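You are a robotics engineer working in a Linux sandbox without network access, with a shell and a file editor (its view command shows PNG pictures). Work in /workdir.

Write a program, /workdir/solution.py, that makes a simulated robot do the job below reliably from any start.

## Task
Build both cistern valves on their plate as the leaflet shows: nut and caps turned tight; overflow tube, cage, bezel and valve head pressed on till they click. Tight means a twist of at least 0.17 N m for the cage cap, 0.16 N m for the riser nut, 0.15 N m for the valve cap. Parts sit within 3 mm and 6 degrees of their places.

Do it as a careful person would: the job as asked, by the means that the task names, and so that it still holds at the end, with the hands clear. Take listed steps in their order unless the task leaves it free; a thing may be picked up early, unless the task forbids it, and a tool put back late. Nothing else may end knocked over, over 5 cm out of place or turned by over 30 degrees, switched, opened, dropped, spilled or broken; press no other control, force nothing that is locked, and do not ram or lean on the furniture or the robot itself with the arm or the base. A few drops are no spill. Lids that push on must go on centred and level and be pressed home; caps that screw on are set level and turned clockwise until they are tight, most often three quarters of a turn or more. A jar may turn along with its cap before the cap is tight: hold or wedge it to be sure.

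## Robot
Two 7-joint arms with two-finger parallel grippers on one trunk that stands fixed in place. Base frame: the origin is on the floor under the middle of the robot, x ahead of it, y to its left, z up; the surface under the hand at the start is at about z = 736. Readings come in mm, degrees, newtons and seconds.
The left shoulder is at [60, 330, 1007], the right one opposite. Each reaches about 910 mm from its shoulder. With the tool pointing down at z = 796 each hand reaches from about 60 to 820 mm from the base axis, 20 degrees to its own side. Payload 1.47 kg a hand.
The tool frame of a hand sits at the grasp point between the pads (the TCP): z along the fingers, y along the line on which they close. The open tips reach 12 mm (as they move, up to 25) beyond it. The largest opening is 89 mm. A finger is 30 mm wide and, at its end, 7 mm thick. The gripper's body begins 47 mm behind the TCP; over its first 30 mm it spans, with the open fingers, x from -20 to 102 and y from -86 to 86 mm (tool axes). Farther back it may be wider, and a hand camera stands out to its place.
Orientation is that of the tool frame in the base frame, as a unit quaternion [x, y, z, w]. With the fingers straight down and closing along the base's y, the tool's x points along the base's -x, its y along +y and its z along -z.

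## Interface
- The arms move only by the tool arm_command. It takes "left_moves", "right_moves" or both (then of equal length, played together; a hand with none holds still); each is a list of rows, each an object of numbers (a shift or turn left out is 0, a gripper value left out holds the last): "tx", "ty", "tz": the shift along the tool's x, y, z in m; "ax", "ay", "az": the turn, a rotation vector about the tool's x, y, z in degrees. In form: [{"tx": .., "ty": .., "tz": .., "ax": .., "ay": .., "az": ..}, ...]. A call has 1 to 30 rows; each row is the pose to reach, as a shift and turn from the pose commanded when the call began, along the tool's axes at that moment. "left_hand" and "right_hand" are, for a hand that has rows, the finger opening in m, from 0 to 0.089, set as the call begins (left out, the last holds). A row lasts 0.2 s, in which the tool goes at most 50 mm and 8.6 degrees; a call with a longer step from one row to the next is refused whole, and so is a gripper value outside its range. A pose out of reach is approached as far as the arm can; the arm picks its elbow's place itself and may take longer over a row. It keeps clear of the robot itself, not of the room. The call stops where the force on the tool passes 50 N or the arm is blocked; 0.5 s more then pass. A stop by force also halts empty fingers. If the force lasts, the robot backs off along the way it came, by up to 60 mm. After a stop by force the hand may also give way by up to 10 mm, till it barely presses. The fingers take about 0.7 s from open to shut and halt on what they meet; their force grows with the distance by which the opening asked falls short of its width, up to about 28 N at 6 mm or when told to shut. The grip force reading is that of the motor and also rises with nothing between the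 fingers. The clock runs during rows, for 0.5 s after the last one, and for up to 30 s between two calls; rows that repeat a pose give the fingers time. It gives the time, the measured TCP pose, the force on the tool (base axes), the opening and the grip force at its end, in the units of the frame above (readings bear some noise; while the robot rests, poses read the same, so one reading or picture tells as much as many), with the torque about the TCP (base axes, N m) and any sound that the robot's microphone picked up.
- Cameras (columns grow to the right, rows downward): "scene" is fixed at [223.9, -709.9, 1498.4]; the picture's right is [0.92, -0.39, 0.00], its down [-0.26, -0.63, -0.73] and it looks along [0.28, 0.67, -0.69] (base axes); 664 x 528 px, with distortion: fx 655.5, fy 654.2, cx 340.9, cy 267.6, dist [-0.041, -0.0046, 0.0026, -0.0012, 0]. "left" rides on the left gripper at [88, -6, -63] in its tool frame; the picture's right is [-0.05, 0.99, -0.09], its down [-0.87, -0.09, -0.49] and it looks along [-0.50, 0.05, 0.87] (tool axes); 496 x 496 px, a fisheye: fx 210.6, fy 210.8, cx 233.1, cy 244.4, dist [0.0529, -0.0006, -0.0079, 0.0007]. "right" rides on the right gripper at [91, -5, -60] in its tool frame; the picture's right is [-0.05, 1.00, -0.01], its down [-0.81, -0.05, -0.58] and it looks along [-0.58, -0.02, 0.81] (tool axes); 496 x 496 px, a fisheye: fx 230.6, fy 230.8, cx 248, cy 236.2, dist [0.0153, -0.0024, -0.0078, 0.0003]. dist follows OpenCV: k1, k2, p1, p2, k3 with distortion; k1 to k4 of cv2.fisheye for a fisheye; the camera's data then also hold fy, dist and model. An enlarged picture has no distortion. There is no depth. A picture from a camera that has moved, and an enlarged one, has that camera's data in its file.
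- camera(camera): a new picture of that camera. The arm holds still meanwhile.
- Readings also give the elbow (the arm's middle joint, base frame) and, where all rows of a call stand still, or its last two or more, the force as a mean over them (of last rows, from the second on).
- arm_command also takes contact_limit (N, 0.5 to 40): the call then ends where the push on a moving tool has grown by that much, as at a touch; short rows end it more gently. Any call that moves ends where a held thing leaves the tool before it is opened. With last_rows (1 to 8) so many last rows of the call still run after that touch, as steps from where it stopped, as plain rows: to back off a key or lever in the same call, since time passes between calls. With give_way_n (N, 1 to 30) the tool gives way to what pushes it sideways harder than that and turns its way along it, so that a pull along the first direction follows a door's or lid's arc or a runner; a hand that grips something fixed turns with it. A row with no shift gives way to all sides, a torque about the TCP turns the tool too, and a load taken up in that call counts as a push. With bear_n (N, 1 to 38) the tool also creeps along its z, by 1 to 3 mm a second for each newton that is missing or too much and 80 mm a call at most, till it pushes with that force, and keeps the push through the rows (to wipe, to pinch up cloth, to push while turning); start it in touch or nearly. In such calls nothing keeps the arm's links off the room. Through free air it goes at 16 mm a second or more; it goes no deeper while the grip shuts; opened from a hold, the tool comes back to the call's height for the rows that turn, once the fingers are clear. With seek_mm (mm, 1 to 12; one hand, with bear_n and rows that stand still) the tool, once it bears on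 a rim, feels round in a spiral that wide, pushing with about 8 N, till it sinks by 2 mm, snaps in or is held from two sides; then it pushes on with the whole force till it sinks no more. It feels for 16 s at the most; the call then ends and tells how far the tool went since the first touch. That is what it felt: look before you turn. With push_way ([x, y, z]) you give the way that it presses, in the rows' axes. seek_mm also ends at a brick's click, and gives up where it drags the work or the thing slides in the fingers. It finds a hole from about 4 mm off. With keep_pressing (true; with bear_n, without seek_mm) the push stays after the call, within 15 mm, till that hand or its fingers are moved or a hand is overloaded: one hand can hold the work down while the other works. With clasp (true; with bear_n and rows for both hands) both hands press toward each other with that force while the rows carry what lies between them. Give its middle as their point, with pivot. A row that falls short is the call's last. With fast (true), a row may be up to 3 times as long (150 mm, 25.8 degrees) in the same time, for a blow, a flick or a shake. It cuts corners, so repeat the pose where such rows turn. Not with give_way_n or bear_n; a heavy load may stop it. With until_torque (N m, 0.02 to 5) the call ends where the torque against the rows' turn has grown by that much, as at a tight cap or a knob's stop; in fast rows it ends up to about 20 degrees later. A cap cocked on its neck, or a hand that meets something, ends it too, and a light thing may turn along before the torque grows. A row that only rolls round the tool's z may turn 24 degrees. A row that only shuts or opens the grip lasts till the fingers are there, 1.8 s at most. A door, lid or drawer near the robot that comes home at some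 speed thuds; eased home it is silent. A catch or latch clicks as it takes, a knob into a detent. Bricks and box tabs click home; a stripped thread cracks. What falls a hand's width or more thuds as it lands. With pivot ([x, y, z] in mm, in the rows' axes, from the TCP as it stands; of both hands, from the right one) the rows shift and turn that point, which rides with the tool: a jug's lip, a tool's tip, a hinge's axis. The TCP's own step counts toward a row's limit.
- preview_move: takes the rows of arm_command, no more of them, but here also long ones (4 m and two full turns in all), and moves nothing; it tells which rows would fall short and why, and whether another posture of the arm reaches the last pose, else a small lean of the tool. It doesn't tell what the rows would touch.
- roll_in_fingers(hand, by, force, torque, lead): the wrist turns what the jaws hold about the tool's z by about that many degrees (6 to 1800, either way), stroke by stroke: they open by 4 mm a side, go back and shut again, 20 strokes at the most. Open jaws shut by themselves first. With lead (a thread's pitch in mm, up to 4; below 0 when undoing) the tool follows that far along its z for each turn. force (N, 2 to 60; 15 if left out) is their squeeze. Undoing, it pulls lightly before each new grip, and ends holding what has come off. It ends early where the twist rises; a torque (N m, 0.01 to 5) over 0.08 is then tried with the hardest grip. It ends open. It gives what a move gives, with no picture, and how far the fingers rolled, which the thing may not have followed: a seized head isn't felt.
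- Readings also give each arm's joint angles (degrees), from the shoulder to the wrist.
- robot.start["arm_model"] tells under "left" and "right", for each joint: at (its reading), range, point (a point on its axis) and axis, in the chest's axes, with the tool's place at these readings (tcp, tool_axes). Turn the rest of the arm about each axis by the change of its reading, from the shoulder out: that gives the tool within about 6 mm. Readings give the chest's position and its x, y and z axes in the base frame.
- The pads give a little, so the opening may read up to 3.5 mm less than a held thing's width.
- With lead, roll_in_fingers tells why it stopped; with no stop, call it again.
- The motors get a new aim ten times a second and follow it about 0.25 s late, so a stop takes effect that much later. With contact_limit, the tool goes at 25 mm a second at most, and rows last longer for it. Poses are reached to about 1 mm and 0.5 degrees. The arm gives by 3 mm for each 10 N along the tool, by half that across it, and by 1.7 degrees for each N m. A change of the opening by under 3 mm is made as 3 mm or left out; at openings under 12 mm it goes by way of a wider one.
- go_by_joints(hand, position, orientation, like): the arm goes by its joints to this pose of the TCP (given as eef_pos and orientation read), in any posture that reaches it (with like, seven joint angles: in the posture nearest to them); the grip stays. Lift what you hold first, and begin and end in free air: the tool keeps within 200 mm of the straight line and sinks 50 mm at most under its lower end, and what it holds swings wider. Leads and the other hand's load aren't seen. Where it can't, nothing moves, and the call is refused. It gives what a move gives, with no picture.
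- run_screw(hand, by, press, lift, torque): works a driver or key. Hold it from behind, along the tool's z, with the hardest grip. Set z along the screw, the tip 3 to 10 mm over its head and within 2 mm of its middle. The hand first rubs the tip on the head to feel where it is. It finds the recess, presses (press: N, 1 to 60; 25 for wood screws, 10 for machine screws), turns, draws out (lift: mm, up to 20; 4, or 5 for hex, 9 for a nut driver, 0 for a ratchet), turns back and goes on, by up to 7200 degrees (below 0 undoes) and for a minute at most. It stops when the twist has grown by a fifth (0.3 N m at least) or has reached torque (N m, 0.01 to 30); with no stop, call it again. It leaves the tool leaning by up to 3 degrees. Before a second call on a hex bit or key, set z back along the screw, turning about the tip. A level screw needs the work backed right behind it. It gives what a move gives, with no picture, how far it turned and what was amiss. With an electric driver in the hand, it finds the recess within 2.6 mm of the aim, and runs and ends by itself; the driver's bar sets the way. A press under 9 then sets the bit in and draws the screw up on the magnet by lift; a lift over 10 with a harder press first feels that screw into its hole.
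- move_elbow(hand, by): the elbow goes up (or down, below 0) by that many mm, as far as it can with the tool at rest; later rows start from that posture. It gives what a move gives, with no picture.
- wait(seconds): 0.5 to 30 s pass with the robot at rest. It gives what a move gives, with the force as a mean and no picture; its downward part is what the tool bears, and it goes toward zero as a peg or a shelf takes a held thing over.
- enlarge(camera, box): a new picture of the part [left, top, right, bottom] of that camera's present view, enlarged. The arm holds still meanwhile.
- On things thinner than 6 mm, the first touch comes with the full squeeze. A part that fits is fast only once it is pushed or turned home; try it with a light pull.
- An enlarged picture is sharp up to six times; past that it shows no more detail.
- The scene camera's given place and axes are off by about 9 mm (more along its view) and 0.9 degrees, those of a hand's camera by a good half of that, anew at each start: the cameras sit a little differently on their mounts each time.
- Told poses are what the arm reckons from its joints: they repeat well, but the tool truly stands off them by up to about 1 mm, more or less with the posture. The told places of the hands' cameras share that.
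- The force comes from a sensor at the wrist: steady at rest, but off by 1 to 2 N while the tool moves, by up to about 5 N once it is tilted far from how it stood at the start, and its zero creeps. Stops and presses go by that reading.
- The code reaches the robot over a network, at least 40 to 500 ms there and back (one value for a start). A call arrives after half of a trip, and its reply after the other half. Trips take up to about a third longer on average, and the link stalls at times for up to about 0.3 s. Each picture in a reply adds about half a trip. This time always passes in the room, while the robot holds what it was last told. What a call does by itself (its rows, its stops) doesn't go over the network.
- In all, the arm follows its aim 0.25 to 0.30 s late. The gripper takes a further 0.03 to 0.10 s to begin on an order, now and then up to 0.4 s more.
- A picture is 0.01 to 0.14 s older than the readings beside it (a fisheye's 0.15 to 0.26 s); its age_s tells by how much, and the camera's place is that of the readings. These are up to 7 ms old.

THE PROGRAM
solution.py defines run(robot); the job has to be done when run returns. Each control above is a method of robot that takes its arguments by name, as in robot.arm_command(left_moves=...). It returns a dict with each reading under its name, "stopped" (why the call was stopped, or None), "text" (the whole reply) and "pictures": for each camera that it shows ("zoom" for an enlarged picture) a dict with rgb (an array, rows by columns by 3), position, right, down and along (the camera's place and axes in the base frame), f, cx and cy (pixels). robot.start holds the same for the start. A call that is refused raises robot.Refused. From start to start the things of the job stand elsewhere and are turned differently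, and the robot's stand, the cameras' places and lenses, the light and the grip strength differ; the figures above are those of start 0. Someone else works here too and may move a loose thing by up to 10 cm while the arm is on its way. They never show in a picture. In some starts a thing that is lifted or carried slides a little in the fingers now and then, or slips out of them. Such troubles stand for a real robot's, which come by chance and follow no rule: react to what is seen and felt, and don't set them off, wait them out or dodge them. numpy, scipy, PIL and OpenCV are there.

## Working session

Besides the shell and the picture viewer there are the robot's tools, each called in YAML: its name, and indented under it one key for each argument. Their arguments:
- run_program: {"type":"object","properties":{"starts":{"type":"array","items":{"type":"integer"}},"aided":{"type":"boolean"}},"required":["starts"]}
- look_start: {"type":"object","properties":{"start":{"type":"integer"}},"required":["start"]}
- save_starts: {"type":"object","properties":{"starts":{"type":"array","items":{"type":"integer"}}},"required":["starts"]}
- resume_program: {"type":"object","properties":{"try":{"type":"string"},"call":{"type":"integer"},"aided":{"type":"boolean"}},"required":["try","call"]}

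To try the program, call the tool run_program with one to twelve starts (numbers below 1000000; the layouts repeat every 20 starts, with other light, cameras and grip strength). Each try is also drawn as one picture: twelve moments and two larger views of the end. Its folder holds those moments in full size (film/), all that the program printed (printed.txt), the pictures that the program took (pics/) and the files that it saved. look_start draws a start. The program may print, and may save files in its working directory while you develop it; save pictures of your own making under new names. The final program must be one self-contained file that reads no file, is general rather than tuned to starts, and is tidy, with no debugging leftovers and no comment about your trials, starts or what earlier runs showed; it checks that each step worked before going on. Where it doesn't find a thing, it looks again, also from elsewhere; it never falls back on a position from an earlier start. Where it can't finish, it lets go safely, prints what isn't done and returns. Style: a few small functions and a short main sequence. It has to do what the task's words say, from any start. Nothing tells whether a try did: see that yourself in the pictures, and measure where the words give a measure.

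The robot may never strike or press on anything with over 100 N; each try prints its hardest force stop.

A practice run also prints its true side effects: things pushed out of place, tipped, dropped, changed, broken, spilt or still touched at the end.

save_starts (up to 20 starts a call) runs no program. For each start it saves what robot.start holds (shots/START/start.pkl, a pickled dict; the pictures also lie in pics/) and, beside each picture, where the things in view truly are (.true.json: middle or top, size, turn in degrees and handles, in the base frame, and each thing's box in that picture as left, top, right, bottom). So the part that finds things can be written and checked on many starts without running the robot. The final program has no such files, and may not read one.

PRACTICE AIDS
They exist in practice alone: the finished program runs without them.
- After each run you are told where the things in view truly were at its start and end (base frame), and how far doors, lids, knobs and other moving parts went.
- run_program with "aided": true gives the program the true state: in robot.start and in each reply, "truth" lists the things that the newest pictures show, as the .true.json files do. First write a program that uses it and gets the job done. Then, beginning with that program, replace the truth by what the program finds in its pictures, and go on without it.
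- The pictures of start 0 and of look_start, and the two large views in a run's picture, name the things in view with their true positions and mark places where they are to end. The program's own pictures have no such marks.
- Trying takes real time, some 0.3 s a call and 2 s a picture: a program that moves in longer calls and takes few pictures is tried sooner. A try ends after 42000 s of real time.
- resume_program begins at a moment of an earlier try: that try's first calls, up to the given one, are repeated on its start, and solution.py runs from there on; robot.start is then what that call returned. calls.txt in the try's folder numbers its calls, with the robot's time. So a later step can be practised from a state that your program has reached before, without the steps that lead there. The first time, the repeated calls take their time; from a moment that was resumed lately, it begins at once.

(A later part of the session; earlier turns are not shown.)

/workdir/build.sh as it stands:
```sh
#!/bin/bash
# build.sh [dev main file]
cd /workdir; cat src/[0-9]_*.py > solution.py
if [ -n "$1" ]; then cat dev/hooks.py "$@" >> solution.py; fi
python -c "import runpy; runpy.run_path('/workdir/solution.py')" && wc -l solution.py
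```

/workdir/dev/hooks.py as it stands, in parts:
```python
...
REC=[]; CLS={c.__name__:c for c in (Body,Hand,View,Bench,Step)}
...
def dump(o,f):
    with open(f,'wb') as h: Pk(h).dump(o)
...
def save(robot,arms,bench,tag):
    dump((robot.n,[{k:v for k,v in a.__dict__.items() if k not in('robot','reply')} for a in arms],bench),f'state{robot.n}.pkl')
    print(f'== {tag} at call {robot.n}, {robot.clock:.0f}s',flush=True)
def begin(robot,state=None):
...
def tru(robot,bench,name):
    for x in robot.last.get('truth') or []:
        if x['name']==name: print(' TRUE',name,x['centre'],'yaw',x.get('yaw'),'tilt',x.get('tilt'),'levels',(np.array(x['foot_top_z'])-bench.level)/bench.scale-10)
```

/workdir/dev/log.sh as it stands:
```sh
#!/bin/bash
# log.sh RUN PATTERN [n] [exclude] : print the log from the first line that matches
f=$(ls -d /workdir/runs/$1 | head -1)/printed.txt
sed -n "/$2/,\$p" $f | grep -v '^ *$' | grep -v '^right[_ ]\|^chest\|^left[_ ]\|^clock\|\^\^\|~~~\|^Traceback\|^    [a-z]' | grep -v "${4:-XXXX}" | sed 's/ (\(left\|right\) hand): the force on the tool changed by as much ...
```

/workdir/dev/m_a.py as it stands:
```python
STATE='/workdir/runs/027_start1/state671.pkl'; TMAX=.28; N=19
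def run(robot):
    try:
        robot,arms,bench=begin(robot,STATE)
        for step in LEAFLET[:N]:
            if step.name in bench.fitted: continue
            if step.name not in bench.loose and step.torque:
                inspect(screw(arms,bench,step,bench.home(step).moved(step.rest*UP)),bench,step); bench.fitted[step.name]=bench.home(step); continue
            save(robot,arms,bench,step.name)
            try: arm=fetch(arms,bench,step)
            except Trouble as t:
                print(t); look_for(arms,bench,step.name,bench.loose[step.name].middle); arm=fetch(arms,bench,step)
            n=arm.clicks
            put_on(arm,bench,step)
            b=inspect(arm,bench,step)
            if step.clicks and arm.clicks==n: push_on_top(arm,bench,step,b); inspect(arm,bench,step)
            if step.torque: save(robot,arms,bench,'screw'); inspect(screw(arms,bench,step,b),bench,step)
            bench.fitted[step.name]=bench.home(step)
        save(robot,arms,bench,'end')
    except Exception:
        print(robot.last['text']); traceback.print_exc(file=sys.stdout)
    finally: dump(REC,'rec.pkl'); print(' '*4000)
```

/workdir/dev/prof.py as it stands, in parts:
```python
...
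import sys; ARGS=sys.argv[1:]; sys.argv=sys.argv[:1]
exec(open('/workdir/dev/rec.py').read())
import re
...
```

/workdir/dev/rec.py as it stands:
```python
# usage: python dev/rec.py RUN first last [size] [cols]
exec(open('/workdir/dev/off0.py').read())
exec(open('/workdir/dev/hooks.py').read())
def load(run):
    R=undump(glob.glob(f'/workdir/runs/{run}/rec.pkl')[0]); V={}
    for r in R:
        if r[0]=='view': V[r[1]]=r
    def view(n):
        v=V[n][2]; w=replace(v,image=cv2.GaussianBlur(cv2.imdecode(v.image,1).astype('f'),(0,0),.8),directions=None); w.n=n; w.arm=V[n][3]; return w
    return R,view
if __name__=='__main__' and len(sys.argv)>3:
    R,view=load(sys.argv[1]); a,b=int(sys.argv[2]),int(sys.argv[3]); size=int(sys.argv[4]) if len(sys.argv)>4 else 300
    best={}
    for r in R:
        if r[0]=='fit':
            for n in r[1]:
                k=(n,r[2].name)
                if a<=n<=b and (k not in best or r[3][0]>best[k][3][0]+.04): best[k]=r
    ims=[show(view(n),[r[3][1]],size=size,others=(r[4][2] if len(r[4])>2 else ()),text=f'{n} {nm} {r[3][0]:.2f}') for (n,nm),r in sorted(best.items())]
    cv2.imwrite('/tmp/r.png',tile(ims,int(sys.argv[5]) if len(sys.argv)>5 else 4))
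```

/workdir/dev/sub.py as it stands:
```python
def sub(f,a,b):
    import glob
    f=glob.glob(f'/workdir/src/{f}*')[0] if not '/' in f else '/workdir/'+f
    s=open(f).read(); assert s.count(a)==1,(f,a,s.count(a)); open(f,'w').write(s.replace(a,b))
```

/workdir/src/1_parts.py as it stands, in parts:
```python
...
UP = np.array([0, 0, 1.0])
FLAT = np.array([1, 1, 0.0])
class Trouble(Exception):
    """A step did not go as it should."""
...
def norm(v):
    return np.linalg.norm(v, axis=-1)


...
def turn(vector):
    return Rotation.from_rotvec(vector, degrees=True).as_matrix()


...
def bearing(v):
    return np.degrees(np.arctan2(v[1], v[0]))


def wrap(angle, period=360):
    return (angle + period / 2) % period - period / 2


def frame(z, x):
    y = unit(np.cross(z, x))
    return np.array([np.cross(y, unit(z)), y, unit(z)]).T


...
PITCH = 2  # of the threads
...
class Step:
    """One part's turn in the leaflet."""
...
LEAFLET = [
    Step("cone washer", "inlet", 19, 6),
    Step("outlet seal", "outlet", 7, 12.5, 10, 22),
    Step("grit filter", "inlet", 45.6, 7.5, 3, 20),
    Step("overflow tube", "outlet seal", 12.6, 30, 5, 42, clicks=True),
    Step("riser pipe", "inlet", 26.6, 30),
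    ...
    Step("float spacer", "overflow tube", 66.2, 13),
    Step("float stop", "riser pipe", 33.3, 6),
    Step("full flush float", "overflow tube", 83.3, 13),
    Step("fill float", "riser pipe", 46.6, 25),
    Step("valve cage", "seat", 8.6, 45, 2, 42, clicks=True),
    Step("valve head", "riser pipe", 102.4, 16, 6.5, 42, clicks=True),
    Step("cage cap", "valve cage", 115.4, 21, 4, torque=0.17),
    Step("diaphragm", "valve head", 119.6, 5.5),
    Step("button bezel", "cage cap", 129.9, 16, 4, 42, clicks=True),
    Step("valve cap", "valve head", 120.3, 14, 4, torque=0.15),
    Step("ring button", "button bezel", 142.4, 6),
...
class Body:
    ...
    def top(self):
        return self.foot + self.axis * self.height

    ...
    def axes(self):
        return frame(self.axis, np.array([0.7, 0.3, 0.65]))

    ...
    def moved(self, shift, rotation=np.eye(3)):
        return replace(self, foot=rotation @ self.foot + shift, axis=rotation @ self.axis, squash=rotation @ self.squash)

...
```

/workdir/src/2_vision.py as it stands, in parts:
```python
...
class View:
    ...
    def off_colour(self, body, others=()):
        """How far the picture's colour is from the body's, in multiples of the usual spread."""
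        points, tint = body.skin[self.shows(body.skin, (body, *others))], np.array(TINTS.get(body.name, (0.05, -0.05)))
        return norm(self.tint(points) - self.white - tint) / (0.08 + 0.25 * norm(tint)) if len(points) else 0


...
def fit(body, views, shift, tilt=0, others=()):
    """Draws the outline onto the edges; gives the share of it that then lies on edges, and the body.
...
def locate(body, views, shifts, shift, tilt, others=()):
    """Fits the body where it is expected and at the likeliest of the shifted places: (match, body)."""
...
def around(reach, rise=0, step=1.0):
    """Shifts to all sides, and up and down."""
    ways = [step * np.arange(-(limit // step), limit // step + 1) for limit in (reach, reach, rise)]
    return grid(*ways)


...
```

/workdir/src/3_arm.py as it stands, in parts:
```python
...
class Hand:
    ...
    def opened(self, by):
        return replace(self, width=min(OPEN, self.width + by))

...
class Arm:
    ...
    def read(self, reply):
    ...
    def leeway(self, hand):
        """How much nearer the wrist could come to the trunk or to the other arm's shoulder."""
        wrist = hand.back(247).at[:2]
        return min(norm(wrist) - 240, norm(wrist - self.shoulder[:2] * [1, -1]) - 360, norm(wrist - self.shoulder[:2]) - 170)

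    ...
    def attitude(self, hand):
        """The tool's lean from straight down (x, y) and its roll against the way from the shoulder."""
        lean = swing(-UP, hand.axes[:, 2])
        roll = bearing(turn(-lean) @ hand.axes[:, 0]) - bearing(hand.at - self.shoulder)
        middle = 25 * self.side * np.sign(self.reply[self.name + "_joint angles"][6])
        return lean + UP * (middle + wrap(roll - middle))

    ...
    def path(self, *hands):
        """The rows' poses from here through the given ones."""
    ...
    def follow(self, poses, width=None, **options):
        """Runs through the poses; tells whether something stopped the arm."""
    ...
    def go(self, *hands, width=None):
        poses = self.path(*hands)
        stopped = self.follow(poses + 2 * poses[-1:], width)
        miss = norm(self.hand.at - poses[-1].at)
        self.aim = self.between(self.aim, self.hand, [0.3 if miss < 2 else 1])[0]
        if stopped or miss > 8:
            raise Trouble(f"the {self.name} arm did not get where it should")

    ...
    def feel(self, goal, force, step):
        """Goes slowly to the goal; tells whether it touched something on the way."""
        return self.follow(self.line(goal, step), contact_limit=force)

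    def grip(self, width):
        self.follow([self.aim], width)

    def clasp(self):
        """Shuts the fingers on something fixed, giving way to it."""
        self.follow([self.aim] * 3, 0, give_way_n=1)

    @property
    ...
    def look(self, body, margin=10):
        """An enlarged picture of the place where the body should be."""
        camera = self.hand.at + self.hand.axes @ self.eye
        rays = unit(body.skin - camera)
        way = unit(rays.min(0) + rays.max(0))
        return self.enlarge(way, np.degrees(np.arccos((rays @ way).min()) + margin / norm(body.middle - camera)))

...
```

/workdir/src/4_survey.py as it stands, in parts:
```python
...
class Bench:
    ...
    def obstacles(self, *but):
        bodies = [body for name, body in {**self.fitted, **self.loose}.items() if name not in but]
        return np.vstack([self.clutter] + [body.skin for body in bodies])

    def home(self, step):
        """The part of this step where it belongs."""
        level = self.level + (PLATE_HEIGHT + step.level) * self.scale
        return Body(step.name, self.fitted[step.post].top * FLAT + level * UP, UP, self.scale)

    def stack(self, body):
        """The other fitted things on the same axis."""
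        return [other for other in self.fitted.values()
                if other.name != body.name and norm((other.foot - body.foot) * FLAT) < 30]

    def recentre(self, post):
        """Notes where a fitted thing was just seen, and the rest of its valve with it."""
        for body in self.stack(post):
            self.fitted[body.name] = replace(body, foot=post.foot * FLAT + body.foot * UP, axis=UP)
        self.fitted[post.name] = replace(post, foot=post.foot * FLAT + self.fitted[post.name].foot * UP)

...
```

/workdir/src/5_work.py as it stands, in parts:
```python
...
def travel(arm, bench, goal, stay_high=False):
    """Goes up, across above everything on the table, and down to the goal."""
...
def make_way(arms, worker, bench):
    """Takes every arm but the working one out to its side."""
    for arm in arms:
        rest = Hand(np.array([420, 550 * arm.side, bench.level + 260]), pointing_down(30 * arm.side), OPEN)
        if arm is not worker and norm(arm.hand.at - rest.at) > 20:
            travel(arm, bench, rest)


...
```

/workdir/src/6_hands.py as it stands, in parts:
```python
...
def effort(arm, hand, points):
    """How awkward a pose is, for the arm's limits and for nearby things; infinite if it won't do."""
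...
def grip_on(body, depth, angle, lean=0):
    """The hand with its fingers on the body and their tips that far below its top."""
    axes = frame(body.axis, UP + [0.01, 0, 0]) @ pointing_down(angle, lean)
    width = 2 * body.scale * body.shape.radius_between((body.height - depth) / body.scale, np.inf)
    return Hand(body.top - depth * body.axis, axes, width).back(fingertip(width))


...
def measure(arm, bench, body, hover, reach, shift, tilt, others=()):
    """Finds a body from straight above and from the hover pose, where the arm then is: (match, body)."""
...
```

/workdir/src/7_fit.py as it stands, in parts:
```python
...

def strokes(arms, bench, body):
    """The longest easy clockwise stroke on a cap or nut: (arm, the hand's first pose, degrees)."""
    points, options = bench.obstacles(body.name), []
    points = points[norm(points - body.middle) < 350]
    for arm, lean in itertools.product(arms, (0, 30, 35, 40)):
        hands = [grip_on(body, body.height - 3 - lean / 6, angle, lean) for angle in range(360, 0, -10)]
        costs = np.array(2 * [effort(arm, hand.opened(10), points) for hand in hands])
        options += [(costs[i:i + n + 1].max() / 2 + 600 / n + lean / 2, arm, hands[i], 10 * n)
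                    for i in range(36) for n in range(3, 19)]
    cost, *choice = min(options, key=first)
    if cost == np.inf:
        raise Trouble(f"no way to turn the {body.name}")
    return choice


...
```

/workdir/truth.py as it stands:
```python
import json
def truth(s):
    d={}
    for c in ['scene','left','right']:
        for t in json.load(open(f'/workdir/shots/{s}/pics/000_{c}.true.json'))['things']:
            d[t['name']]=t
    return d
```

View /tmp/r.png

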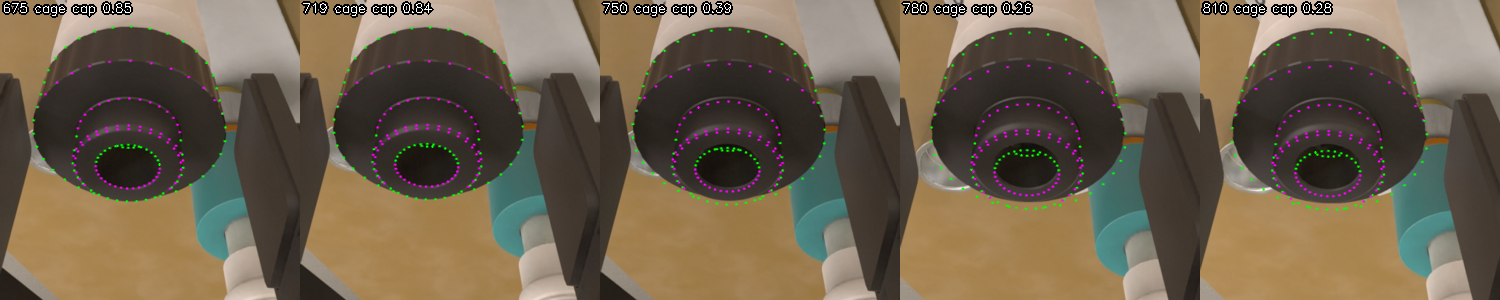

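```bash
cd /workdir && cat > /tmp/e.py <<'EOF'
import sys; sys.path.insert(0,'/workdir/dev')
from sub import sub
s=open('/workdir/src/7_fit.py').read()
s=s[:s.index('def strokes(')]+'''def strokes(arms, bench, step):
    """The longest easy clockwise stroke on a cap or nut: (arm, the hand's first pose, degrees)."""
    body, points, options = bench.home(step), bench.obstacles(step.name), []
    points = points[norm(points - body.middle) < 350]
    for arm, lean in itertools.product(arms, (0, 30, 35, 40)):
        depth = body.height - 3 - lean / 6 if lean else step.hold * body.scale - 1
        hands = [grip_on(body, depth, angle, lean) for angle in range(360, 0, -10)]
        costs = np.array(2 * [effort(arm, hand.opened(10), points) for hand in hands])
        options += [(costs[i:i + n + 1].max() / 2 + 600 / n + 3 * lean, arm, hands[i], 10 * n)
                    for i in range(36) for n in range(3, 19)]
    cost, *choice = min(options, key=first)
    if cost == np.inf:
        raise Trouble(f"no way to turn the {body.name}")
    return choice


def turned(hand, centre, start, end):
    """Poses that turn the hand clockwise, between two angles, down the thread through the centre."""
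    angles = np.linspace(start, end, int(abs(end - start) / 8.2) + 2)[1:]
    return [hand.moved(-centre).moved(centre - PITCH * angle / 360 * UP, turn(-angle * UP)) for angle in angles]


def wind(arm, centre, stroke, torque):
    """Grips and turns through a stroke; gives how far it got, which is less once the twist is well past the torque.

    The hand shifts with any side force, which could lever the valve out of its snap fit.
    """
    arm.centre_on(centre)
    rest, idle, clicks = arm.strain, arm.twist(centre), arm.clicks
    arm.grip(0)
    if arm.hand.width < 32:
        raise Trouble("the fingers missed what they should turn")
    done = firm = slow = 0
    while done < stroke and firm < 10 and arm.clicks == clicks:
        shift = 0.2 * (arm.strain - rest) * FLAT
        hand, centre = arm.aim.moved(shift), centre + shift
        stopped = arm.follow(turned(hand, centre, 0, 2 if slow else min(24, stroke - done)), until_torque=0.13 + slow / 5)
        done += wrap(bearing(hand.axes[:, 1]) - bearing(arm.aim.axes[:, 1])) + 1e-3
        excess = arm.twist(centre) - idle - torque
        firm += (excess > 0.05) + 10 * (excess > 0.2)
        slow = 5 if stopped else max(slow - 1, excess > -0.05)
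        print(' %.0f:%.2f(%.0f)'%(done,excess+torque,norm((arm.strain-rest)[:2])),end='')
    print()
    return done, firm >= 10


def screw(arms, bench, step, body):
    """Turns a cap or nut down, stroke by stroke, until it is tight; gives the arm that did it."""
    arm, last, stroke = strokes(arms, bench, step)
    print(' strokes',arm.name,arm.attitude(last),stroke)
    make_way(arms, arm, bench)
    start, clicks = last.opened(10).moved(body.foot - bench.home(step).foot), arm.clicks
    travel(arm, bench, start.moved(20 * UP))
    arm.feel(start, 3, 4)
    seen = fit(body, [arm.look(body)], (1.5, 1, 1), 0, bench.stack(body))[1]
    start = start.moved((seen.foot - body.foot) * FLAT)
    for _ in range(2600 // stroke + 2):
        done, tight = wind(arm, seen.middle, stroke, step.torque)
        arm.grip(start.width)
        if tight or arm.clicks != clicks:
            arm.go(arm.aim.moved(40 * UP))
            return arm
        start = start.moved(-min(PITCH * done / 360, start.at[2] - last.at[2]) * UP)
        arm.follow(turned(start, seen.middle, done, 0) + [start])
    raise Trouble(f"the {step.name} does not get tight")
'''
open('/workdir/src/7_fit.py','w').write(s)
sub('7_','600 / n + 3 * lean','600 / n + lean / 2 + 80 * (lean > 0)')
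sub('3_','''    def clasp(self):
        """Shuts the fingers on something fixed, giving way to it."""
        self.follow([self.aim] * 3, 0, give_way_n=1)
''','''    def centre_on(self, point):
        """Gets the point midway between the open fingers."""
        for _ in range(5):
            across = self.hand.axes[:, 1]
            off = (point - self.hand.at) @ across
            if abs(off) > 0.35:
                self.follow([self.aim.moved(off * across)])

    def twist(self, centre):
        """The torque on the hand about the vertical through the centre."""
        return (self.moment + np.cross(self.hand.at - centre, self.force) / 1000)[2]
''')
sub('1_','"valve cage", 115.4, 21, 4','"valve cage", 115.4, 15, 4')
sub('1_','"valve head", 120.3, 14, 4','"valve head", 120.3, 6.5, 4')
sub('1_','"riser pipe", 33.3, 6)','"riser pipe", 33.7, 6)')
sub('1_','"riser pipe", 46.6, 25)','"riser pipe", 47.4, 25)')
EOF
python /tmp/e.py && ./build.sh dev/m_a.py
```

```text
1367 solution.py
```

resume_program:
  try: "027_start1"
  call: 671
  aided: true

```text
start 1: the program ran to its end; ended at 1380 s after 152 calls; force stops 0; side effects: none; picture: runs/034_start1/film.png
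truly, at the start (base frame, mm): outlet seal middle [369.0, -340.0, 740.0], turned -61.0 degrees; half flush float middle [668.0, -175.0, 744.0], turned 117.0 degrees; float spacer middle [528.0, -521.0, 740.0], turned 84.0 degrees; full flush float middle [597.0, -430.0, 740.0], turned -10.0 degrees; ring button middle [438.0, 221.0, 743.0], turned 143.0 degrees; centre button middle [321.0, -424.0, 744.0], turned 123.0 degrees; cone washer middle [548.0, 130.0, 735.0], turned 42.0 degrees; grit filter middle [707.0, 114.0, 742.0], turned -158.0 degrees; riser pipe middle [472.0, -191.0, 776.0], turned 167.0 degrees; float stop middle [663.0, -92.0, 738.0], turned 174.0 degrees; fill float middle [424.0, 132.0, 751.0], turned -77.0 degrees; diaphragm middle [607.0, -87.0, 739.0], turned 87.0 degrees; overflow tube middle [332.0, 98.0, 748.0], turned 176.0 degrees; valve cage middle [777.0, 219.0, 764.0], turned -137.0 degrees; cage cap middle [385.0, 331.0, 743.0], turned 14.0 degrees; button bezel middle [399.0, -74.0, 745.0], turned 24.0 degrees
truly, at the end (base frame, mm): outlet seal middle [512.0, 19.0, 757.0], turned -33.0 degrees; ring button middle [438.0, 221.0, 743.0], turned 143.0 degrees; centre button middle [321.0, -424.0, 744.0], turned 123.0 degrees; riser pipe middle [504.0, -105.0, 813.0], turned 167.0 degrees; float stop middle [504.0, -106.0, 782.0], turned 41.0 degrees; fill float middle [504.0, -105.0, 809.0], turned -124.0 degrees; diaphragm middle [504.0, -106.0, 871.0], turned 116.0 degrees; valve cage middle [513.0, 19.0, 809.0], turned 76.0 degrees; cage cap middle [513.0, 19.0, 869.0], turned -136.0 degrees; button bezel middle [513.0, 19.0, 886.0], turned -96.0 degrees; riser nut middle [504.0, -106.0, 764.0], turned 70.0 degrees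; valve head middle [504.0, -105.0, 859.0], turned -33.0 degrees; valve cap middle [625.0, 386.0, 740.0], turned -85.0 degrees; tube holder middle [601.0, 188.0, 738.0], turned -90.0 degrees
```

```bash
cd /workdir && dev/log.sh 034_start1 . 90 "fit \[\|'contact_limit': 4"
```

```text
 strokes left [0. 0. 94.49] 180
 24:0.01(0) 48:0.01(1) 72:-0.00(1) 96:0.00(0) 120:0.03(2) 144:0.03(2) 168:0.00(1) 180:0.01(1)
 24:0.02(1) 48:0.03(0) 72:0.02(0) 96:0.04(1) 120:0.02(1) 144:0.04(2) 168:0.02(1) 180:0.04(1)
 24:0.02(0) 48:0.04(0) 72:0.04(1) 96:0.04(3) 120:0.04(2) 144:0.04(0) 168:0.04(2) 180:0.05(1)
 24:0.01(1) 48:0.02(0) 72:0.04(2) 96:0.01(1) 120:0.04(2) #721 1219s arm_ l {'until_torque': np.float64(0.13)} 3 [513.7, 18.4, 890.3] F [-0.6, -1.7, 0.0] M [0.15, -0.05, -0.18] w 49.9 28.1 stop 3 (left hand): the torque grew by the amount asked; the comm 
 136:-0.21(0) 138:0.21(1) 140:0.23(1) 142:0.25(0) 144:0.29(1) 146:0.29(2) 148:0.31(1) 150:0.32(1) 152:0.31(1) 154:0.50(2)
 fit loc [733] 0.82 cage cap [513.27 18.31 855.27] ax[0.03 0.19] s0.995 [-0.5 0.09 -1.35]
 after 0.82 col 0.6 [-0.5 0.09 -1.35] level 114.0
 TRUE cage cap [513.0, 19.0, 869.0] yaw -136.0 tilt 0 levels [115.78 139.89]
== diaphragm at call 733, 1229s
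 grip right [606.86 -85.74 765.97] [-0. -0. -24.07] w 12.2 14
 fit loc [738, 741] 0.86 diaphragm [606.65 -85.8 731.37] ax[-0. 0.] s0.995 [-0.21 -0.06 -0.02]
 #744 1265s arm_ r {'right_hand': 0.0082} 1 [606.4, -85.3, 766.3] F [0.0, -0.1, -0.2] M [0.03, -0.04, -0.01] w 12.0 12.6 
 fit loc [746] 0.67 diaphragm [607.06 -84.96 760.72] ax[0.08 -0.33] s0.995 [0.13 0.03 -0.04]
 held [0.43 -0.03 34.98] [-0.03 -0.02]
 fit loc [749, 752] 0.71 valve head [502.97 -104.75 844.02] ax[0. -0.] s0.995 [-1.86 1.94 -0.65]
 fit loc [753] 0.64 diaphragm [504.47 -107.31 892.86] ax[0.12 0.19] s0.995 [0.16 0.14 -0.06]
 held [0.64 -0.07 35.04] [0.06 -0.02]
 #755 1278s arm_ r {'cl': 3} 11 [502.9, -105.3, 899.5] F [-0.3, -0.4, -0.2] M [0.08, -0.08, -0.01] w 12.0 12.7 
 put_on [0.6 0.09 3.67] low 3.0 rise 12.5
 fit loc [758] 0.79 diaphragm [503.06 -105.39 863.25] ax[0.62 0.68] s0.995 [0.23 -0.6 2.45]
 after 0.79 col 0.9 [0.23 -0.6 2.45] level 122.1
 TRUE diaphragm [504.0, -106.0, 871.0] yaw 116.0 tilt 0 levels [121.81 137.88]
== button bezel at call 758, 1281s
 grip right [398.78 -73.64 767.56] [0. 0. 112.89] w 47.3 14
 fit loc [761, 764] 0.75 button bezel [398.82 -73.24 731.6 ] ax[-0. -0.] s0.995 [0.04 0.41 -0.3 ]
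 #767 1311s arm_ r {'right_hand': 0.0} 1 [398.7, -73.0, 767.3] F [-0.2, 0.0, -0.2] M [0.01, -0.05, -0.02] w 46.8 27.4 
 fit loc [769] 0.76 button bezel [398.16 -73.16 761.64] ax[0. 0.18] s0.995 [-0.21 -0.04 -0.09]
 held [0.06 -0.14 35.76] [0.05 0.04]
 fit loc [772, 775] 0.85 cage cap [511.69 19.43 856.73] ax[-0. -0.] s0.995 [-2.07 1.2 0.12]
 fit loc [776] 0.78 button bezel [513.76 17.48 900.03] ax[0.09 0.14] s0.995 [0.05 -0.1 -0.01]
 held [0.06 -0.02 35.77] [0.12 0.03]
 #778 1328s arm_ r {'cl': 3} 14 [511.6, 19.8, 909.1] F [0.1, 0.0, 0.3] M [0.04, 0.0, -0.01] w 46.8 27.9 stop 13
 #789 1338s arm_ r {} 1 [511.9, 19.4, 907.4] F [-2.7, -2.3, 27.4] M [-0.06, 0.09, -0.04] w 46.8 27.5 {'heard': 'snap'}
 press #790 [28. 902.82] 909.0:3(1) 909.0:6(0) 908.9:8(1) 908.9:11(1) 908.8:14(3) 908.8:17(2) 908.7:19(3) 908.6:22(2) 908.4:23(3) 908.2:25(3) 907.4:27(4)snap 907.5:-0(2) drift [0.5 -0.3]
 put_on [0.77 0.17 0.68] low -4.0 rise 9.4
 fit loc [793] 0.80 button bezel [511.79 19.57 871.39] ax[0.01 -0.16] s0.995 [0.14 0.11 0.34]
 after 0.80 col 0.5 [0.14 0.11 0.34] level 130.2
 TRUE button bezel [513.0, 19.0, 886.0] yaw -96.0 tilt 0 levels [130.85 159.98]
== valve cap at call 793, 1343s
 grip left [641.66 385.17 761.4 ] [-0. 25. -5.42] w 43.7 14
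 fit loc [798, 801] 0.45 valve cap [625.04 384.47 731.09] ax[0. -0.] s0.995 [0.24 -0.7 -0.16]
the valve cap is not where it was
stock 3 level 731.8 scale 0.995 centre button [321. -424. 744.]; ring button [439. 220. 742.]; valve cap [625. 385. 740.]
 grip left [624.63 385.06 765.93] [-0. 0. 4.43] w 43.7 14
 fit loc [820, 823] 0.48 valve cap [625.41 384.88 731.98] ax[0. 0.] s0.995 [0.78 -0.18 0.08]
5.07 times; it has an f, cx and cy of its own
 line 1355, in run
 line 1109, in fetch
 line 1036, in pick
<run_path>.Trouble: the valve cap is not where it was
During handling of the above exception, another exception occurred:
 line 1357, in run
 line 1109, in fetch
 line 1036, in pick
<run_path>.Trouble: the valve cap is not where it was
```

```bash
cd /workdir && python dev/rec.py 034_start1 793 830 380 5
```

```text
(no output)
```

View /tmp/r.png

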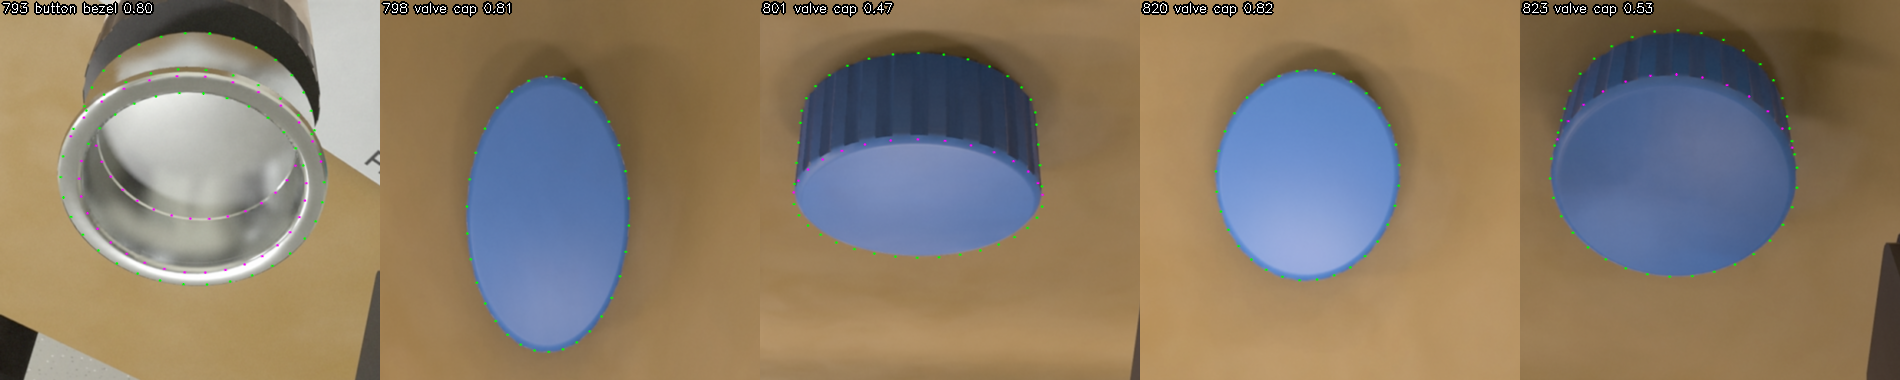

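```bash
cd /workdir && python - <<'EOF'
import sys; sys.path.insert(0,'/workdir/dev')
from sub import sub
sub('1_','(21.95, 0), (21.95, 17.1), (0, 17.1)','(21.95, 0), (21.95, 17.1, 1.2), (0, 17.1)')
sub('1_','"valve head", 119.6, 5.5','"valve head", 121.6, 5.5')
sub('1_','"cage cap", 129.9, 16, 4, 42','"cage cap", 130.5, 16, 2.5, 42')
sub('1_','142.4, 6),\n    Step("centre button", "ring button", 142.4','143, 6),\n    Step("centre button", "ring button", 143')
EOF
python dev/prof.py "valve head,button bezel,cage cap,valve cap" 034_start1,027_start1
```

```text
[0.66 0.55 0.67 0.76 0.74]
[0.77 0.68 0.73 0.76 0.81]
valve head r12.7>12.70? r14.9>15.23 r15.85>15.86 r18.2>18.20 z12.6>12.60? z13.2>13.20? z14.6>14.12? z17.2>17.41? z28.8>28.55? c0.7>0.61 c0.8>0.49 c0.85>0.85?
[0.72 0.67 0.75 0.65]
[0.83 0.79 0.82 0.92]
button bezel r14.7>14.70? r17.35>17.45? r20.5>20.50 r23.05>23.19 r23.75>23.75 z9.3>9.30? z9.5>9.50? z11.5>11.55? z12.5>12.09? z26.4>27.22? z28.7>28.52?
[0.83 0.72 0.54 0.29 0.64 0.76 0.77 0.87]
[0.87 0.86 0.74 0.9  0.79 0.89 0.88 0.91]
cage cap r7.75>7.97 r13.4>13.49 r21.5>21.50? r24.95>24.95 z11.1>10.81 z14.5>14.53 z23.9>23.95 c0.55>0.79 c0.9>0.90?
[0.43 0.45]
[0.61 0.52]
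valve cap r18.75>18.75? r21.95>21.95 z14.5>14.50? z17.1>16.48? c0.8>0.80? c1.2>-0.08
```

```bash
cd /workdir && python - <<'EOF'
from truth import truth
for s in range(8):
    t=truth(s)
    print(s,[(n,t[n].get('size'),t[n].get('foot_top_z')) for n in ('valve cap','cage cap') if n in t])
EOF
```

```text
0 [('cage cap', [48.0, 48.0, 23.0], [736.0, 759.0])]
1 [('cage cap', [50.0, 50.0, 24.0], [731.0, 755.0])]
2 [('cage cap', [54.0, 54.0, 26.0], [740.0, 766.0])]
3 [('cage cap', [53.0, 53.0, 25.0], [730.0, 756.0])]
4 [('cage cap', [49.0, 49.0, 24.0], [746.0, 769.0])]
5 [('cage cap', [54.0, 54.0, 26.0], [743.0, 769.0])]
6 [('cage cap', [54.0, 54.0, 26.0], [743.0, 769.0])]
7 [('cage cap', [54.0, 54.0, 26.0], [730.0, 757.0])]
```

View /tmp/r.png

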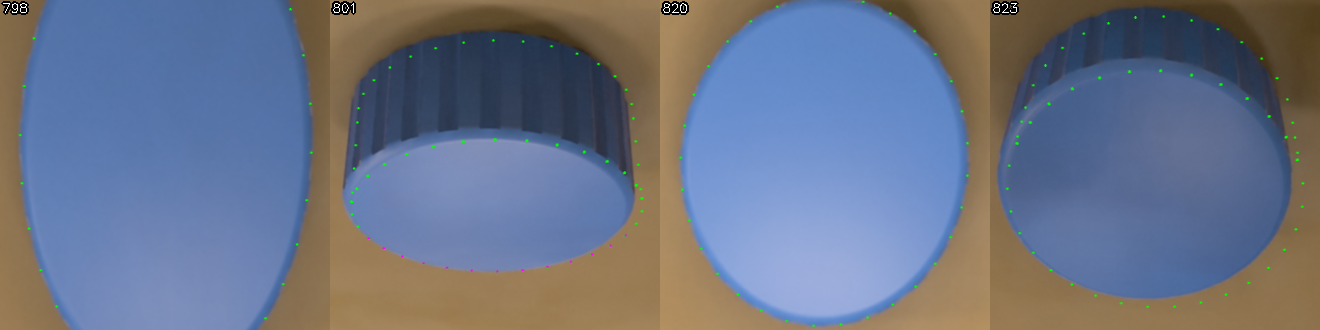

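```bash
cd /workdir && dev/log.sh 034_start1 "== valve cap" 30 | grep fit; cat > /tmp/t.py <<'EOF'
import sys; sys.argv=sys.argv[:1]
exec(open('/workdir/dev/rec.py').read())
for run in ('034_start1','027_start1','026_start1'):
  R,view=load(run)
  for r in R:
    if r[0]=='locate' and len(r[1])==2 and r[2].upright:
        V=[view(n) for n in r[1]]; oth=r[4][3] if len(r[4])>3 else ()
        b=replace(r[3][1],foot=r[3][1].foot*FLAT+r[2].foot*UP)
        F=[locate(b,[v],around(4,0,.5),(2,2,0),0,oth) for v in V]
        d=(F[1][1].foot-F[0][1].foot)@frame(UP,V[0].axes[:,0])
        print(r[1],V[0].arm,b.name,'%.2f %.2f'%(F[0][0],F[1][0]),d,'h',[int(v.eye[2]-b.top[2]) for v in V],b.foot.round())
EOF
python /tmp/t.py
```

```text
 fit loc [798, 801] 0.45 valve cap [625.04 384.47 731.09] ax[0. -0.] s0.995 [0.24 -0.7 -0.16]
 fit [798] 0.81 valve cap [625.04 384.47 731.09] ax[0. -0.]
 fit [801] 0.15 valve cap [625.06 384.9 731.09] ax[0. -0.]
 fit loc [820, 823] 0.48 valve cap [625.41 384.88 731.98] ax[0. 0.] s0.995 [0.78 -0.18 0.08]
 fit [820] 0.82 valve cap [625.42 384.88 731.98] ax[0. 0.]
 fit [823] 0.17 valve cap [625.4 384.99 731.98] ax[0. 0.]
[738, 741] right diaphragm 0.81 0.83 [-0.17  0.05  0.  ] h [302, 108] [607. -86. 731.]
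[749, 752] right valve head 0.80 0.70 [-0.13  0.76 -0.  ] h [113, 113] [ 503. -105.  845.]
[761, 764] right button bezel 0.71 0.75 [ 0.44  0.18 -0.  ] h [233, 107] [399. -73. 732.]
[772, 775] right cage cap 0.85 0.76 [-0.08  0.05  0.  ] h [114, 114] [512.  19. 857.]
[798, 801] left valve cap 0.81 0.72 [-1.54  3.23 -0.  ] h [267, 72] [625. 384. 731.]
[820, 823] left valve cap 0.80 0.79 [-1.58  1.78 -0.  ] h [388, 116] [625. 385. 732.]
[543, 546] left valve cage 0.64 0.55 [-0.51  0.37  0.  ] h [150, 114] [381.  17. 732.]
[554, 557] left seat 0.53 0.56 [-0.64 -0.01 -0.  ] h [281, 280] [513.  18. 742.]
[592, 595] left valve head 0.80 0.66 [-1.09  1.1  -0.  ] h [228, 116] [338. -51. 733.]
[603, 606] left riser pipe 0.74 0.74 [-0.04  1.21  0.  ] h [125, 125] [ 506. -107.  768.]
[631, 634] left cage cap 0.83 0.84 [ 0.27  1.64 -0.  ] h [257, 131] [386. 331. 730.]
[648, 651] left cage cap 0.82 0.67 [-0.65  1.13  0.  ] h [143, 115] [358.  16. 732.]
[659, 662] left valve cage 0.89 0.72 [-0.13  0.24  0.  ] h [111, 111] [513.  19. 750.]
[415, 418] right float stop 0.81 0.82 [ 0.34  0.07 -0.  ] h [219, 109] [662. -91. 731.]
[426, 429] right riser pipe 0.80 0.79 [-0.11  0.48 -0.  ] h [109, 110] [ 504. -105.  768.]
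[439, 442] right full flush float 0.60 0.85 [-0.04  1.22 -0.  ] h [238, 65] [ 597. -430.  731.]
[455, 458] right full flush float 0.75 0.88 [-0.02  0.78 -0.  ] h [163, 107] [334.  18. 732.]
[466, 469] right overflow tube 0.56 0.80 [-0.22  0.2   0.  ] h [107, 107] [511.  20. 754.]
[481, 484] right fill float 0.79 0.83 [ 0.38  1.3  -0.  ] h [182, 106] [422. 133. 732.]
[492, 495] right riser pipe 0.84 0.70 [ 0.05  0.35 -0.  ] h [118, 117] [ 504. -105.  768.]
```

```bash
cd /workdir && cat > /tmp/e.py <<'EOF'
import sys; sys.path.insert(0,'/workdir/dev')
from sub import sub
sub('6_','''    match, body = locate(body, [above, near], around(reach), shift, tilt, others)
    if body.upright:
        body = fit(body, [above], (1, 1, 0), tilt / 2, others)[1]
    still, body = fit(body, [near], (1, 0.1, 0.2), tilt / 4, others)
    return min(match, 2 * still), body
''','''    views, shift = ([above], (2, 2, 0)) if body.upright else ([above, near], (3, 3, 3))
    plan = locate(body, views, around(reach), shift, tilt, others)[1]
    match, seen = locate(plan, [near], around(4), (1, 1, 0.1), tilt / 4, others)
    print('  measure %.2f col %.1f'%(match,near.off_colour(seen, others)),(seen.foot-plan.foot)@frame(UP,near.axes[:,0]))
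    if match < 0.35 or near.off_colour(seen, others) > 6:
        raise Trouble(f"the {body.name} is not where it was")
    ray = seen.middle - near.eye  # the view from above tells how far along this it is
    trust = 0.8 * (ray[2] / (seen.middle - above.eye)[2]) ** 2
    return seen.moved(trust * ray * ((plan.middle - seen.middle) @ (ray * FLAT)) / norm(ray * FLAT) ** 2)
''')
sub('6_','''def measure(arm, bench, body, hover, reach, shift, tilt, others=()):
    """Finds a body from straight above and from the hover pose, where the arm then is: (match, body)."""''','''def measure(arm, bench, body, hover, reach, tilt, others=()):
    """Finds a body from straight above and from the hover pose, where the arm then is."""''')
sub('6_','''    match, seen = measure(arm, bench, body, hover, 8, *leeway(body))
    if match < 0.35:
        raise Trouble(f"the {body.name} is not where it was")
''','''    seen = measure(arm, bench, body, hover, 8, leeway(body)[1])
''')
sub('7_','''    match, seen = measure(arm, bench, post, hover, 4, (2, 2, 0.7), 0.4 * (post.height > 80), bench.stack(post))
    if match < 0.3:
        raise Trouble(f"the {post.name} is not in its place")
    bench.recentre(seen)
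''','''    bench.recentre(measure(arm, bench, post, hover, 4, 0.4 * (post.height > 80), bench.stack(post)))
''')
sub('6_','''f"the {body.name} did not meet the table"''','''f"the {arm.held.name} did not meet the table"''')
sub('1_','''(18.2, 28.8, 0.7),
                         (14.9, 28.8, 0.8), (14.9, 17.2), (0, 17.2)''','''(18.2, 28.7, 0.6),
                         (15.2, 28.7, 0.5), (15.2, 18.6), (0, 18.6)''')
sub('1_','''(23.05, 11.5), (23.05, 26.4), (23.75, 26.4)''','''(23.2, 11.5), (23.2, 27.2), (23.75, 27.2)''')
sub('1_','''(13.4, 14.5), (13.4, 23.9, 0.55), (7.75, 23.9),
                       (7.75, 11.1)''','''(13.5, 14.5), (13.5, 23.95, 0.8), (7.95, 23.95),
                       (7.95, 11.1)''')
EOF
python /tmp/e.py && sed -i "s#^STATE=.*#STATE='/workdir/runs/034_start1/state793.pkl'; N=19#" dev/m_a.py && ./build.sh dev/m_a.py
```

```text
1366 solution.py
```

resume_program:
  try: "034_start1"
  call: 793
  aided: true

```text
start 1: the program ran to its end; ended at 1793 s after 289 calls; force stops 0; side effects: the hand isn't clear of fill diaphragm; picture: runs/035_start1/film.png
truly, at the start (base frame, mm): outlet seal middle [369.0, -340.0, 740.0], turned -61.0 degrees; half flush float middle [668.0, -175.0, 744.0], turned 117.0 degrees; float spacer middle [528.0, -521.0, 740.0], turned 84.0 degrees; full flush float middle [597.0, -430.0, 740.0], turned -10.0 degrees; ring button middle [438.0, 221.0, 743.0], turned 143.0 degrees; centre button middle [321.0, -424.0, 744.0], turned 123.0 degrees; cone washer middle [548.0, 130.0, 735.0], turned 42.0 degrees; grit filter middle [707.0, 114.0, 742.0], turned -158.0 degrees; riser pipe middle [472.0, -191.0, 776.0], turned 167.0 degrees; float stop middle [663.0, -92.0, 738.0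], turned 174.0 degrees; fill float middle [424.0, 132.0, 751.0], turned -77.0 degrees; diaphragm middle [607.0, -87.0, 739.0], turned 87.0 degrees; overflow tube middle [332.0, 98.0, 748.0], turned 176.0 degrees; valve cage middle [777.0, 219.0, 764.0], turned -137.0 degrees; cage cap middle [385.0, 331.0, 743.0], turned 14.0 degrees; button bezel middle [399.0, -74.0, 745.0], turned 24.0 degrees
truly, at the end (base frame, mm): outlet seal middle [512.0, 19.0, 757.0], turned -33.0 degrees; centre button middle [321.0, -424.0, 744.0], turned 123.0 degrees; riser pipe middle [504.0, -105.0, 813.0], turned -108.0 degrees; float stop middle [504.0, -106.0, 782.0], turned 40.0 degrees; fill float middle [504.0, -106.0, 809.0], turned -134.0 degrees; diaphragm middle [504.0, -105.0, 871.0], turned -160.0 degrees; valve cage middle [513.0, 19.0, 809.0], turned 76.0 degrees; cage cap middle [513.0, 19.0, 869.0], turned -136.0 degrees; button bezel middle [513.0, 19.0, 886.0], turned -96.0 degrees; riser nut middle [504.0, -106.0, 764.0], turned 70.0 degrees; valve head middle [504.0, -106.0, 859.0], turned 51.0 degrees; valve cap middle [504.0, -106.0, 876.0], turned -142.0 degrees; leaflet middle [836.0, -158.0, 858.0], turned -98.0 degrees; tube holder middle [601.0, 188.0, 738.0], turned -90.0 degrees
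```

```bash
cd /workdir && dev/log.sh 035_start1 . 90 "fit \|'contact_limit': 4"
```

```text
== valve cap at call 793, 0s
 grip left [641.66 385.17 761.4 ] [-0. 25. -5.42] w 43.7 14
 measure 0.78 col 0.7 [-1.05 2.97 -0.02]
 #804 1362s arm_ l {'left_hand': 0.0} 1 [645.5, 385.6, 761.3] F [-0.5, -2.1, -0.5] M [0.29, -0.03, -0.05] w 43.6 27.9 
 held [-2.86 0.29 35.69] [-24.08 -0.01]
 spot [343.08 26.93 762.97] [21.5 12.47 -12.91]
 #809 1374s arm_ l {'cl': 3} 17 [342.9, 27.6, 761.6] F [-0.1, -2.1, 0.0] M [0.32, -0.01, -0.02] w 43.6 27.5 stop 13
 grip left [333.71 42.7 765.82] [0. -0. -3.61] w 43.7 14
 measure 0.80 col 0.2 [-0.53 0.72 0. ]
 #820 1392s arm_ l {'left_hand': 0.0} 1 [333.5, 44.0, 765.5] F [-0.3, -1.9, -0.5] M [0.31, -0.06, 0.04] w 43.9 28.1 
 held [0.11 0.39 34.28] [-0.08 -0.08]
 measure 0.68 col 0.6 [-0.64 0.78 -0.01]
 held [-0.01 0.07 34.23] [0.39 -0.14]
 #831 1408s arm_ l {'cl': 3} 19 [504.5, -106.1, 902.9] F [-0.2, -1.7, -0.2] M [0.2, -0.02, 0.05] w 43.9 28.2 stop 13
 #832 1426s arm_ l {'bear_n': 6, 'seek_mm': 4} 3 [506.7, -108.2, 902.6] F [-0.7, 0.0, 6.5] M [0.37, -0.02, 0.05] w 43.9 28.2 {'the left tool went since the first touch': [1.7, -1.8, -0.2]}
 #833 1427s arm_ l {'cl': 3} 9 [504.1, -105.5, 902.6] F [0.6, -1.8, -0.7] M [0.16, -0.11, 0.04] w 43.9 28.2 stop 5
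 press #836 [4. 891.72] 902.6:2(2) 902.6:5(2) 902.7:1(1) drift [0.3 0.5]
 put_on [-0.34 0.79 6.98] low -4.0 rise 14.4
 after 0.66 col 0.8 [-0.48 -0.4 6.55] level 126.9
 TRUE valve cap [504.0, -106.0, 878.0] yaw -145.0 tilt 0 levels [127.84 145.92]
== screw at call 839, 1433s
 strokes right [0. 0. 93.26] 180
 24:0.02(1) 48:0.02(0) 72:0.01(1) 96:0.01(1) 120:0.02(0) 144:0.01(1) 168:0.03(1) 180:0.03(1)
 24:-0.02(1) 48:-0.01(0) 72:-0.01(0) 96:-0.01(1) 120:-0.01(1) 144:0.01(0) 168:-0.01(1) 180:0.01(0)
 24:-0.01(1) 48:-0.00(1) 72:-0.00(1) 96:0.01(0) 120:0.01(1) 144:0.01(1) 168:0.02(1) 180:0.03(1)
 24:0.01(0) 48:0.01(0) 72:0.01(1) 96:0.01(0) 120:0.00(1) 144:0.00(0) 168:0.02(1) 180:0.01(0)
 24:-0.00(1) 48:-0.01(1) 72:0.00(1) 96:-0.01(1) 120:0.01(1) 144:-0.00(0) 168:0.00(0) 180:-0.00(0)
 24:0.00(0) 48:0.00(0) 72:0.01(0) 96:0.00(0) 120:-0.01(1) 144:-0.01(1) 168:0.00(1) 180:0.03(2)
 24:0.00(0) 48:-0.01(1) 72:0.00(1) 96:-0.01(1) 120:0.01(1) 144:0.01(1) 168:0.02(2) 180:0.01(1)
 24:0.00(1) 48:0.02(1) 72:0.01(1) 96:0.01(1) 120:0.03(1) 144:0.02(1) 168:0.04(1) 180:0.04(1)
 24:0.00(0) 48:0.02(1) 72:-0.01(1) 96:0.00(1) 120:0.00(1) 144:0.00(0) 168:0.02(0) 180:0.01(0)
 24:0.01(0) 48:0.02(1) 72:0.00(0) 96:-0.01(1) 120:0.01(1) 144:0.03(1) 168:0.02(1) 180:0.02(1)
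 24:-0.00(0) 48:0.00(1) 72:0.00(0) 96:-0.00(1) 120:0.02(1) 144:0.03(1) 168:0.03(0) 180:0.03(1)
 24:-0.01(0) 48:-0.02(0) 72:-0.01(1) 96:-0.02(1) 120:-0.01(0) 144:-0.02(1) 168:-0.01(0) 180:-0.00(1)
 24:-0.01(1) 48:-0.01(1) 72:0.00(1) 96:-0.01(0) 120:-0.00(1) 144:0.01(0) 168:0.02(1) 180:-0.01(1)
 24:0.01(0) 48:0.00(1) 72:-0.01(0) 96:-0.01(0) 120:-0.01(0) 144:0.01(1) 168:0.01(0) 180:0.01(1)
 24:-0.01(0) 48:-0.01(1) 72:-0.01(0) 96:0.02(1) 120:0.02(0) 144:0.03(0) 168:-0.01(0) 180:0.01(1)
 24:-0.01(1) 48:0.00(0) 72:0.00(1) 96:0.00(1) 120:0.00(0) 144:0.01(1) 168:0.01(1) 180:0.02(1)
 line 1361, in run
 line 1259, in screw
<run_path>.Trouble: the valve cap does not get tight
```

```bash
cd /workdir && cat > dev/m_x.py <<'EOF'
def run(robot):
    try:
        robot,arms,bench=begin(robot,'/workdir/runs/035_start1/state839.pkl')
        step=LEAFLET[16]; home=bench.home(step); body=home.moved(6.8*UP)
        arm, start, stroke = strokes(arms, bench, step)
        robot.quiet=True
        make_way(arms, arm, bench)
        start = start.moved(body.foot - home.foot-6*UP).opened(10)
        travel(arm,bench,start.moved(20*UP)); arm.feel(start,3,4)
        seen = fit(body, [arm.look(body)], (1.5, 1, 1), 0, bench.stack(body))[1]
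        start = start.moved((seen.foot - body.foot) * FLAT)
        for F in (5,5,10,10,15,15,20,24):
            centre=seen.middle
            arm.centre_on(centre); rest,idle=arm.strain,arm.twist(centre); arm.grip(0); z=arm.hand.at[2]
            for k in range(6):
                push=arm.strain-rest
                if push[2]>F-1: break
                arm.follow([arm.aim.moved(.15*push*FLAT-min(2,.3*(F-push[2]))*UP)])
            print('F',F,end=' ')
            for k in range(7):
                push=arm.strain-rest
                h=arm.aim.moved(.2*push*FLAT-np.clip(.2*(F-push[2]),-1,1)*UP)
                arm.follow(turned(h,h.at,0,24))
                print(' %.2f/%.0f(%.0f)'%(arm.twist(centre)-idle,(arm.strain-rest)[2],norm((arm.strain-rest)[:2])),end='')
                if arm.twist(centre)-idle>.4 or arm.clicks: break
            print(' dz %.1f'%(arm.hand.at[2]-z))
            arm.follow([arm.hand]); arm.grip(start.width)
            arm.follow(turned(start,centre,24*(k+1),0)+[start]); arm.look(body)
            for n in ('valve cap','valve head'): tru(robot,bench,n)
            if k<6: break
        arm.go(arm.aim.moved(40*UP))
        save(robot,arms,bench,'end')
    except Exception:
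        print(robot.last['text']); traceback.print_exc(file=sys.stdout)
    finally: dump(REC,'rec.pkl'); print(' '*4000)
EOF
./build.sh dev/m_x.py
```

```text
1379 solution.py
```

resume_program:
  try: "035_start1"
  call: 839
  aided: true

```text
start 1: the program ran to its end; ended at 1658 s after 173 calls; force stops 0; side effects: none; picture: runs/036_start1/film.png
truly, at the start (base frame, mm): outlet seal middle [369.0, -340.0, 740.0], turned -61.0 degrees; half flush float middle [668.0, -175.0, 744.0], turned 117.0 degrees; float spacer middle [528.0, -521.0, 740.0], turned 84.0 degrees; full flush float middle [597.0, -430.0, 740.0], turned -10.0 degrees; ring button middle [438.0, 221.0, 743.0], turned 143.0 degrees; centre button middle [321.0, -424.0, 744.0], turned 123.0 degrees; cone washer middle [548.0, 130.0, 735.0], turned 42.0 degrees; grit filter middle [707.0, 114.0, 742.0], turned -158.0 degrees; riser pipe middle [472.0, -191.0, 776.0], turned 167.0 degrees; float stop middle [663.0, -92.0, 738.0], turned 174.0 degrees; fill float middle [424.0, 132.0, 751.0], turned -77.0 degrees; diaphragm middle [607.0, -87.0, 739.0], turned 87.0 degrees; overflow tube middle [332.0, 98.0, 748.0], turned 176.0 degrees; valve cage middle [777.0, 219.0, 764.0], turned -137.0 degrees; cage cap middle [385.0, 331.0, 743.0], turned 14.0 degrees; button bezel middle [399.0, -74.0, 745.0], turned 24.0 degrees
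truly, at the end (base frame, mm): outlet seal middle [512.0, 19.0, 757.0], turned -33.0 degrees; ring button middle [438.0, 221.0, 743.0], turned 143.0 degrees; centre button middle [321.0, -424.0, 744.0], turned 123.0 degrees; riser pipe middle [505.0, -106.0, 813.0], turned -114.0 degrees; float stop middle [504.0, -106.0, 782.0], turned 40.0 degrees; fill float middle [505.0, -106.0, 809.0], turned -133.0 degrees; diaphragm middle [505.0, -106.0, 871.0], turned -168.0 degrees; overflow tube middle [512.0, 19.0, 806.0], turned -11.0 degrees; valve cage middle [513.0, 19.0, 809.0], turned 76.0 degrees; cage cap middle [513.0, 19.0, 869.0], turned -136.0 degrees; button bezel middle [513.0, 19.0, 886.0], turned -96.0 degrees; riser nut middle [504.0, -106.0, 764.0], turned 70.0 degrees; valve head middle [505.0, -106.0, 859.0], turned 42.0 degrees; valve cap middle [505.0, -106.0, 874.0], turned -37.0 degrees; leaflet middle [836.0, -158.0, 858.0], turned -98.0 degrees; tube holder middle [601.0, 188.0, 738.0], turned -90.0 degrees
```

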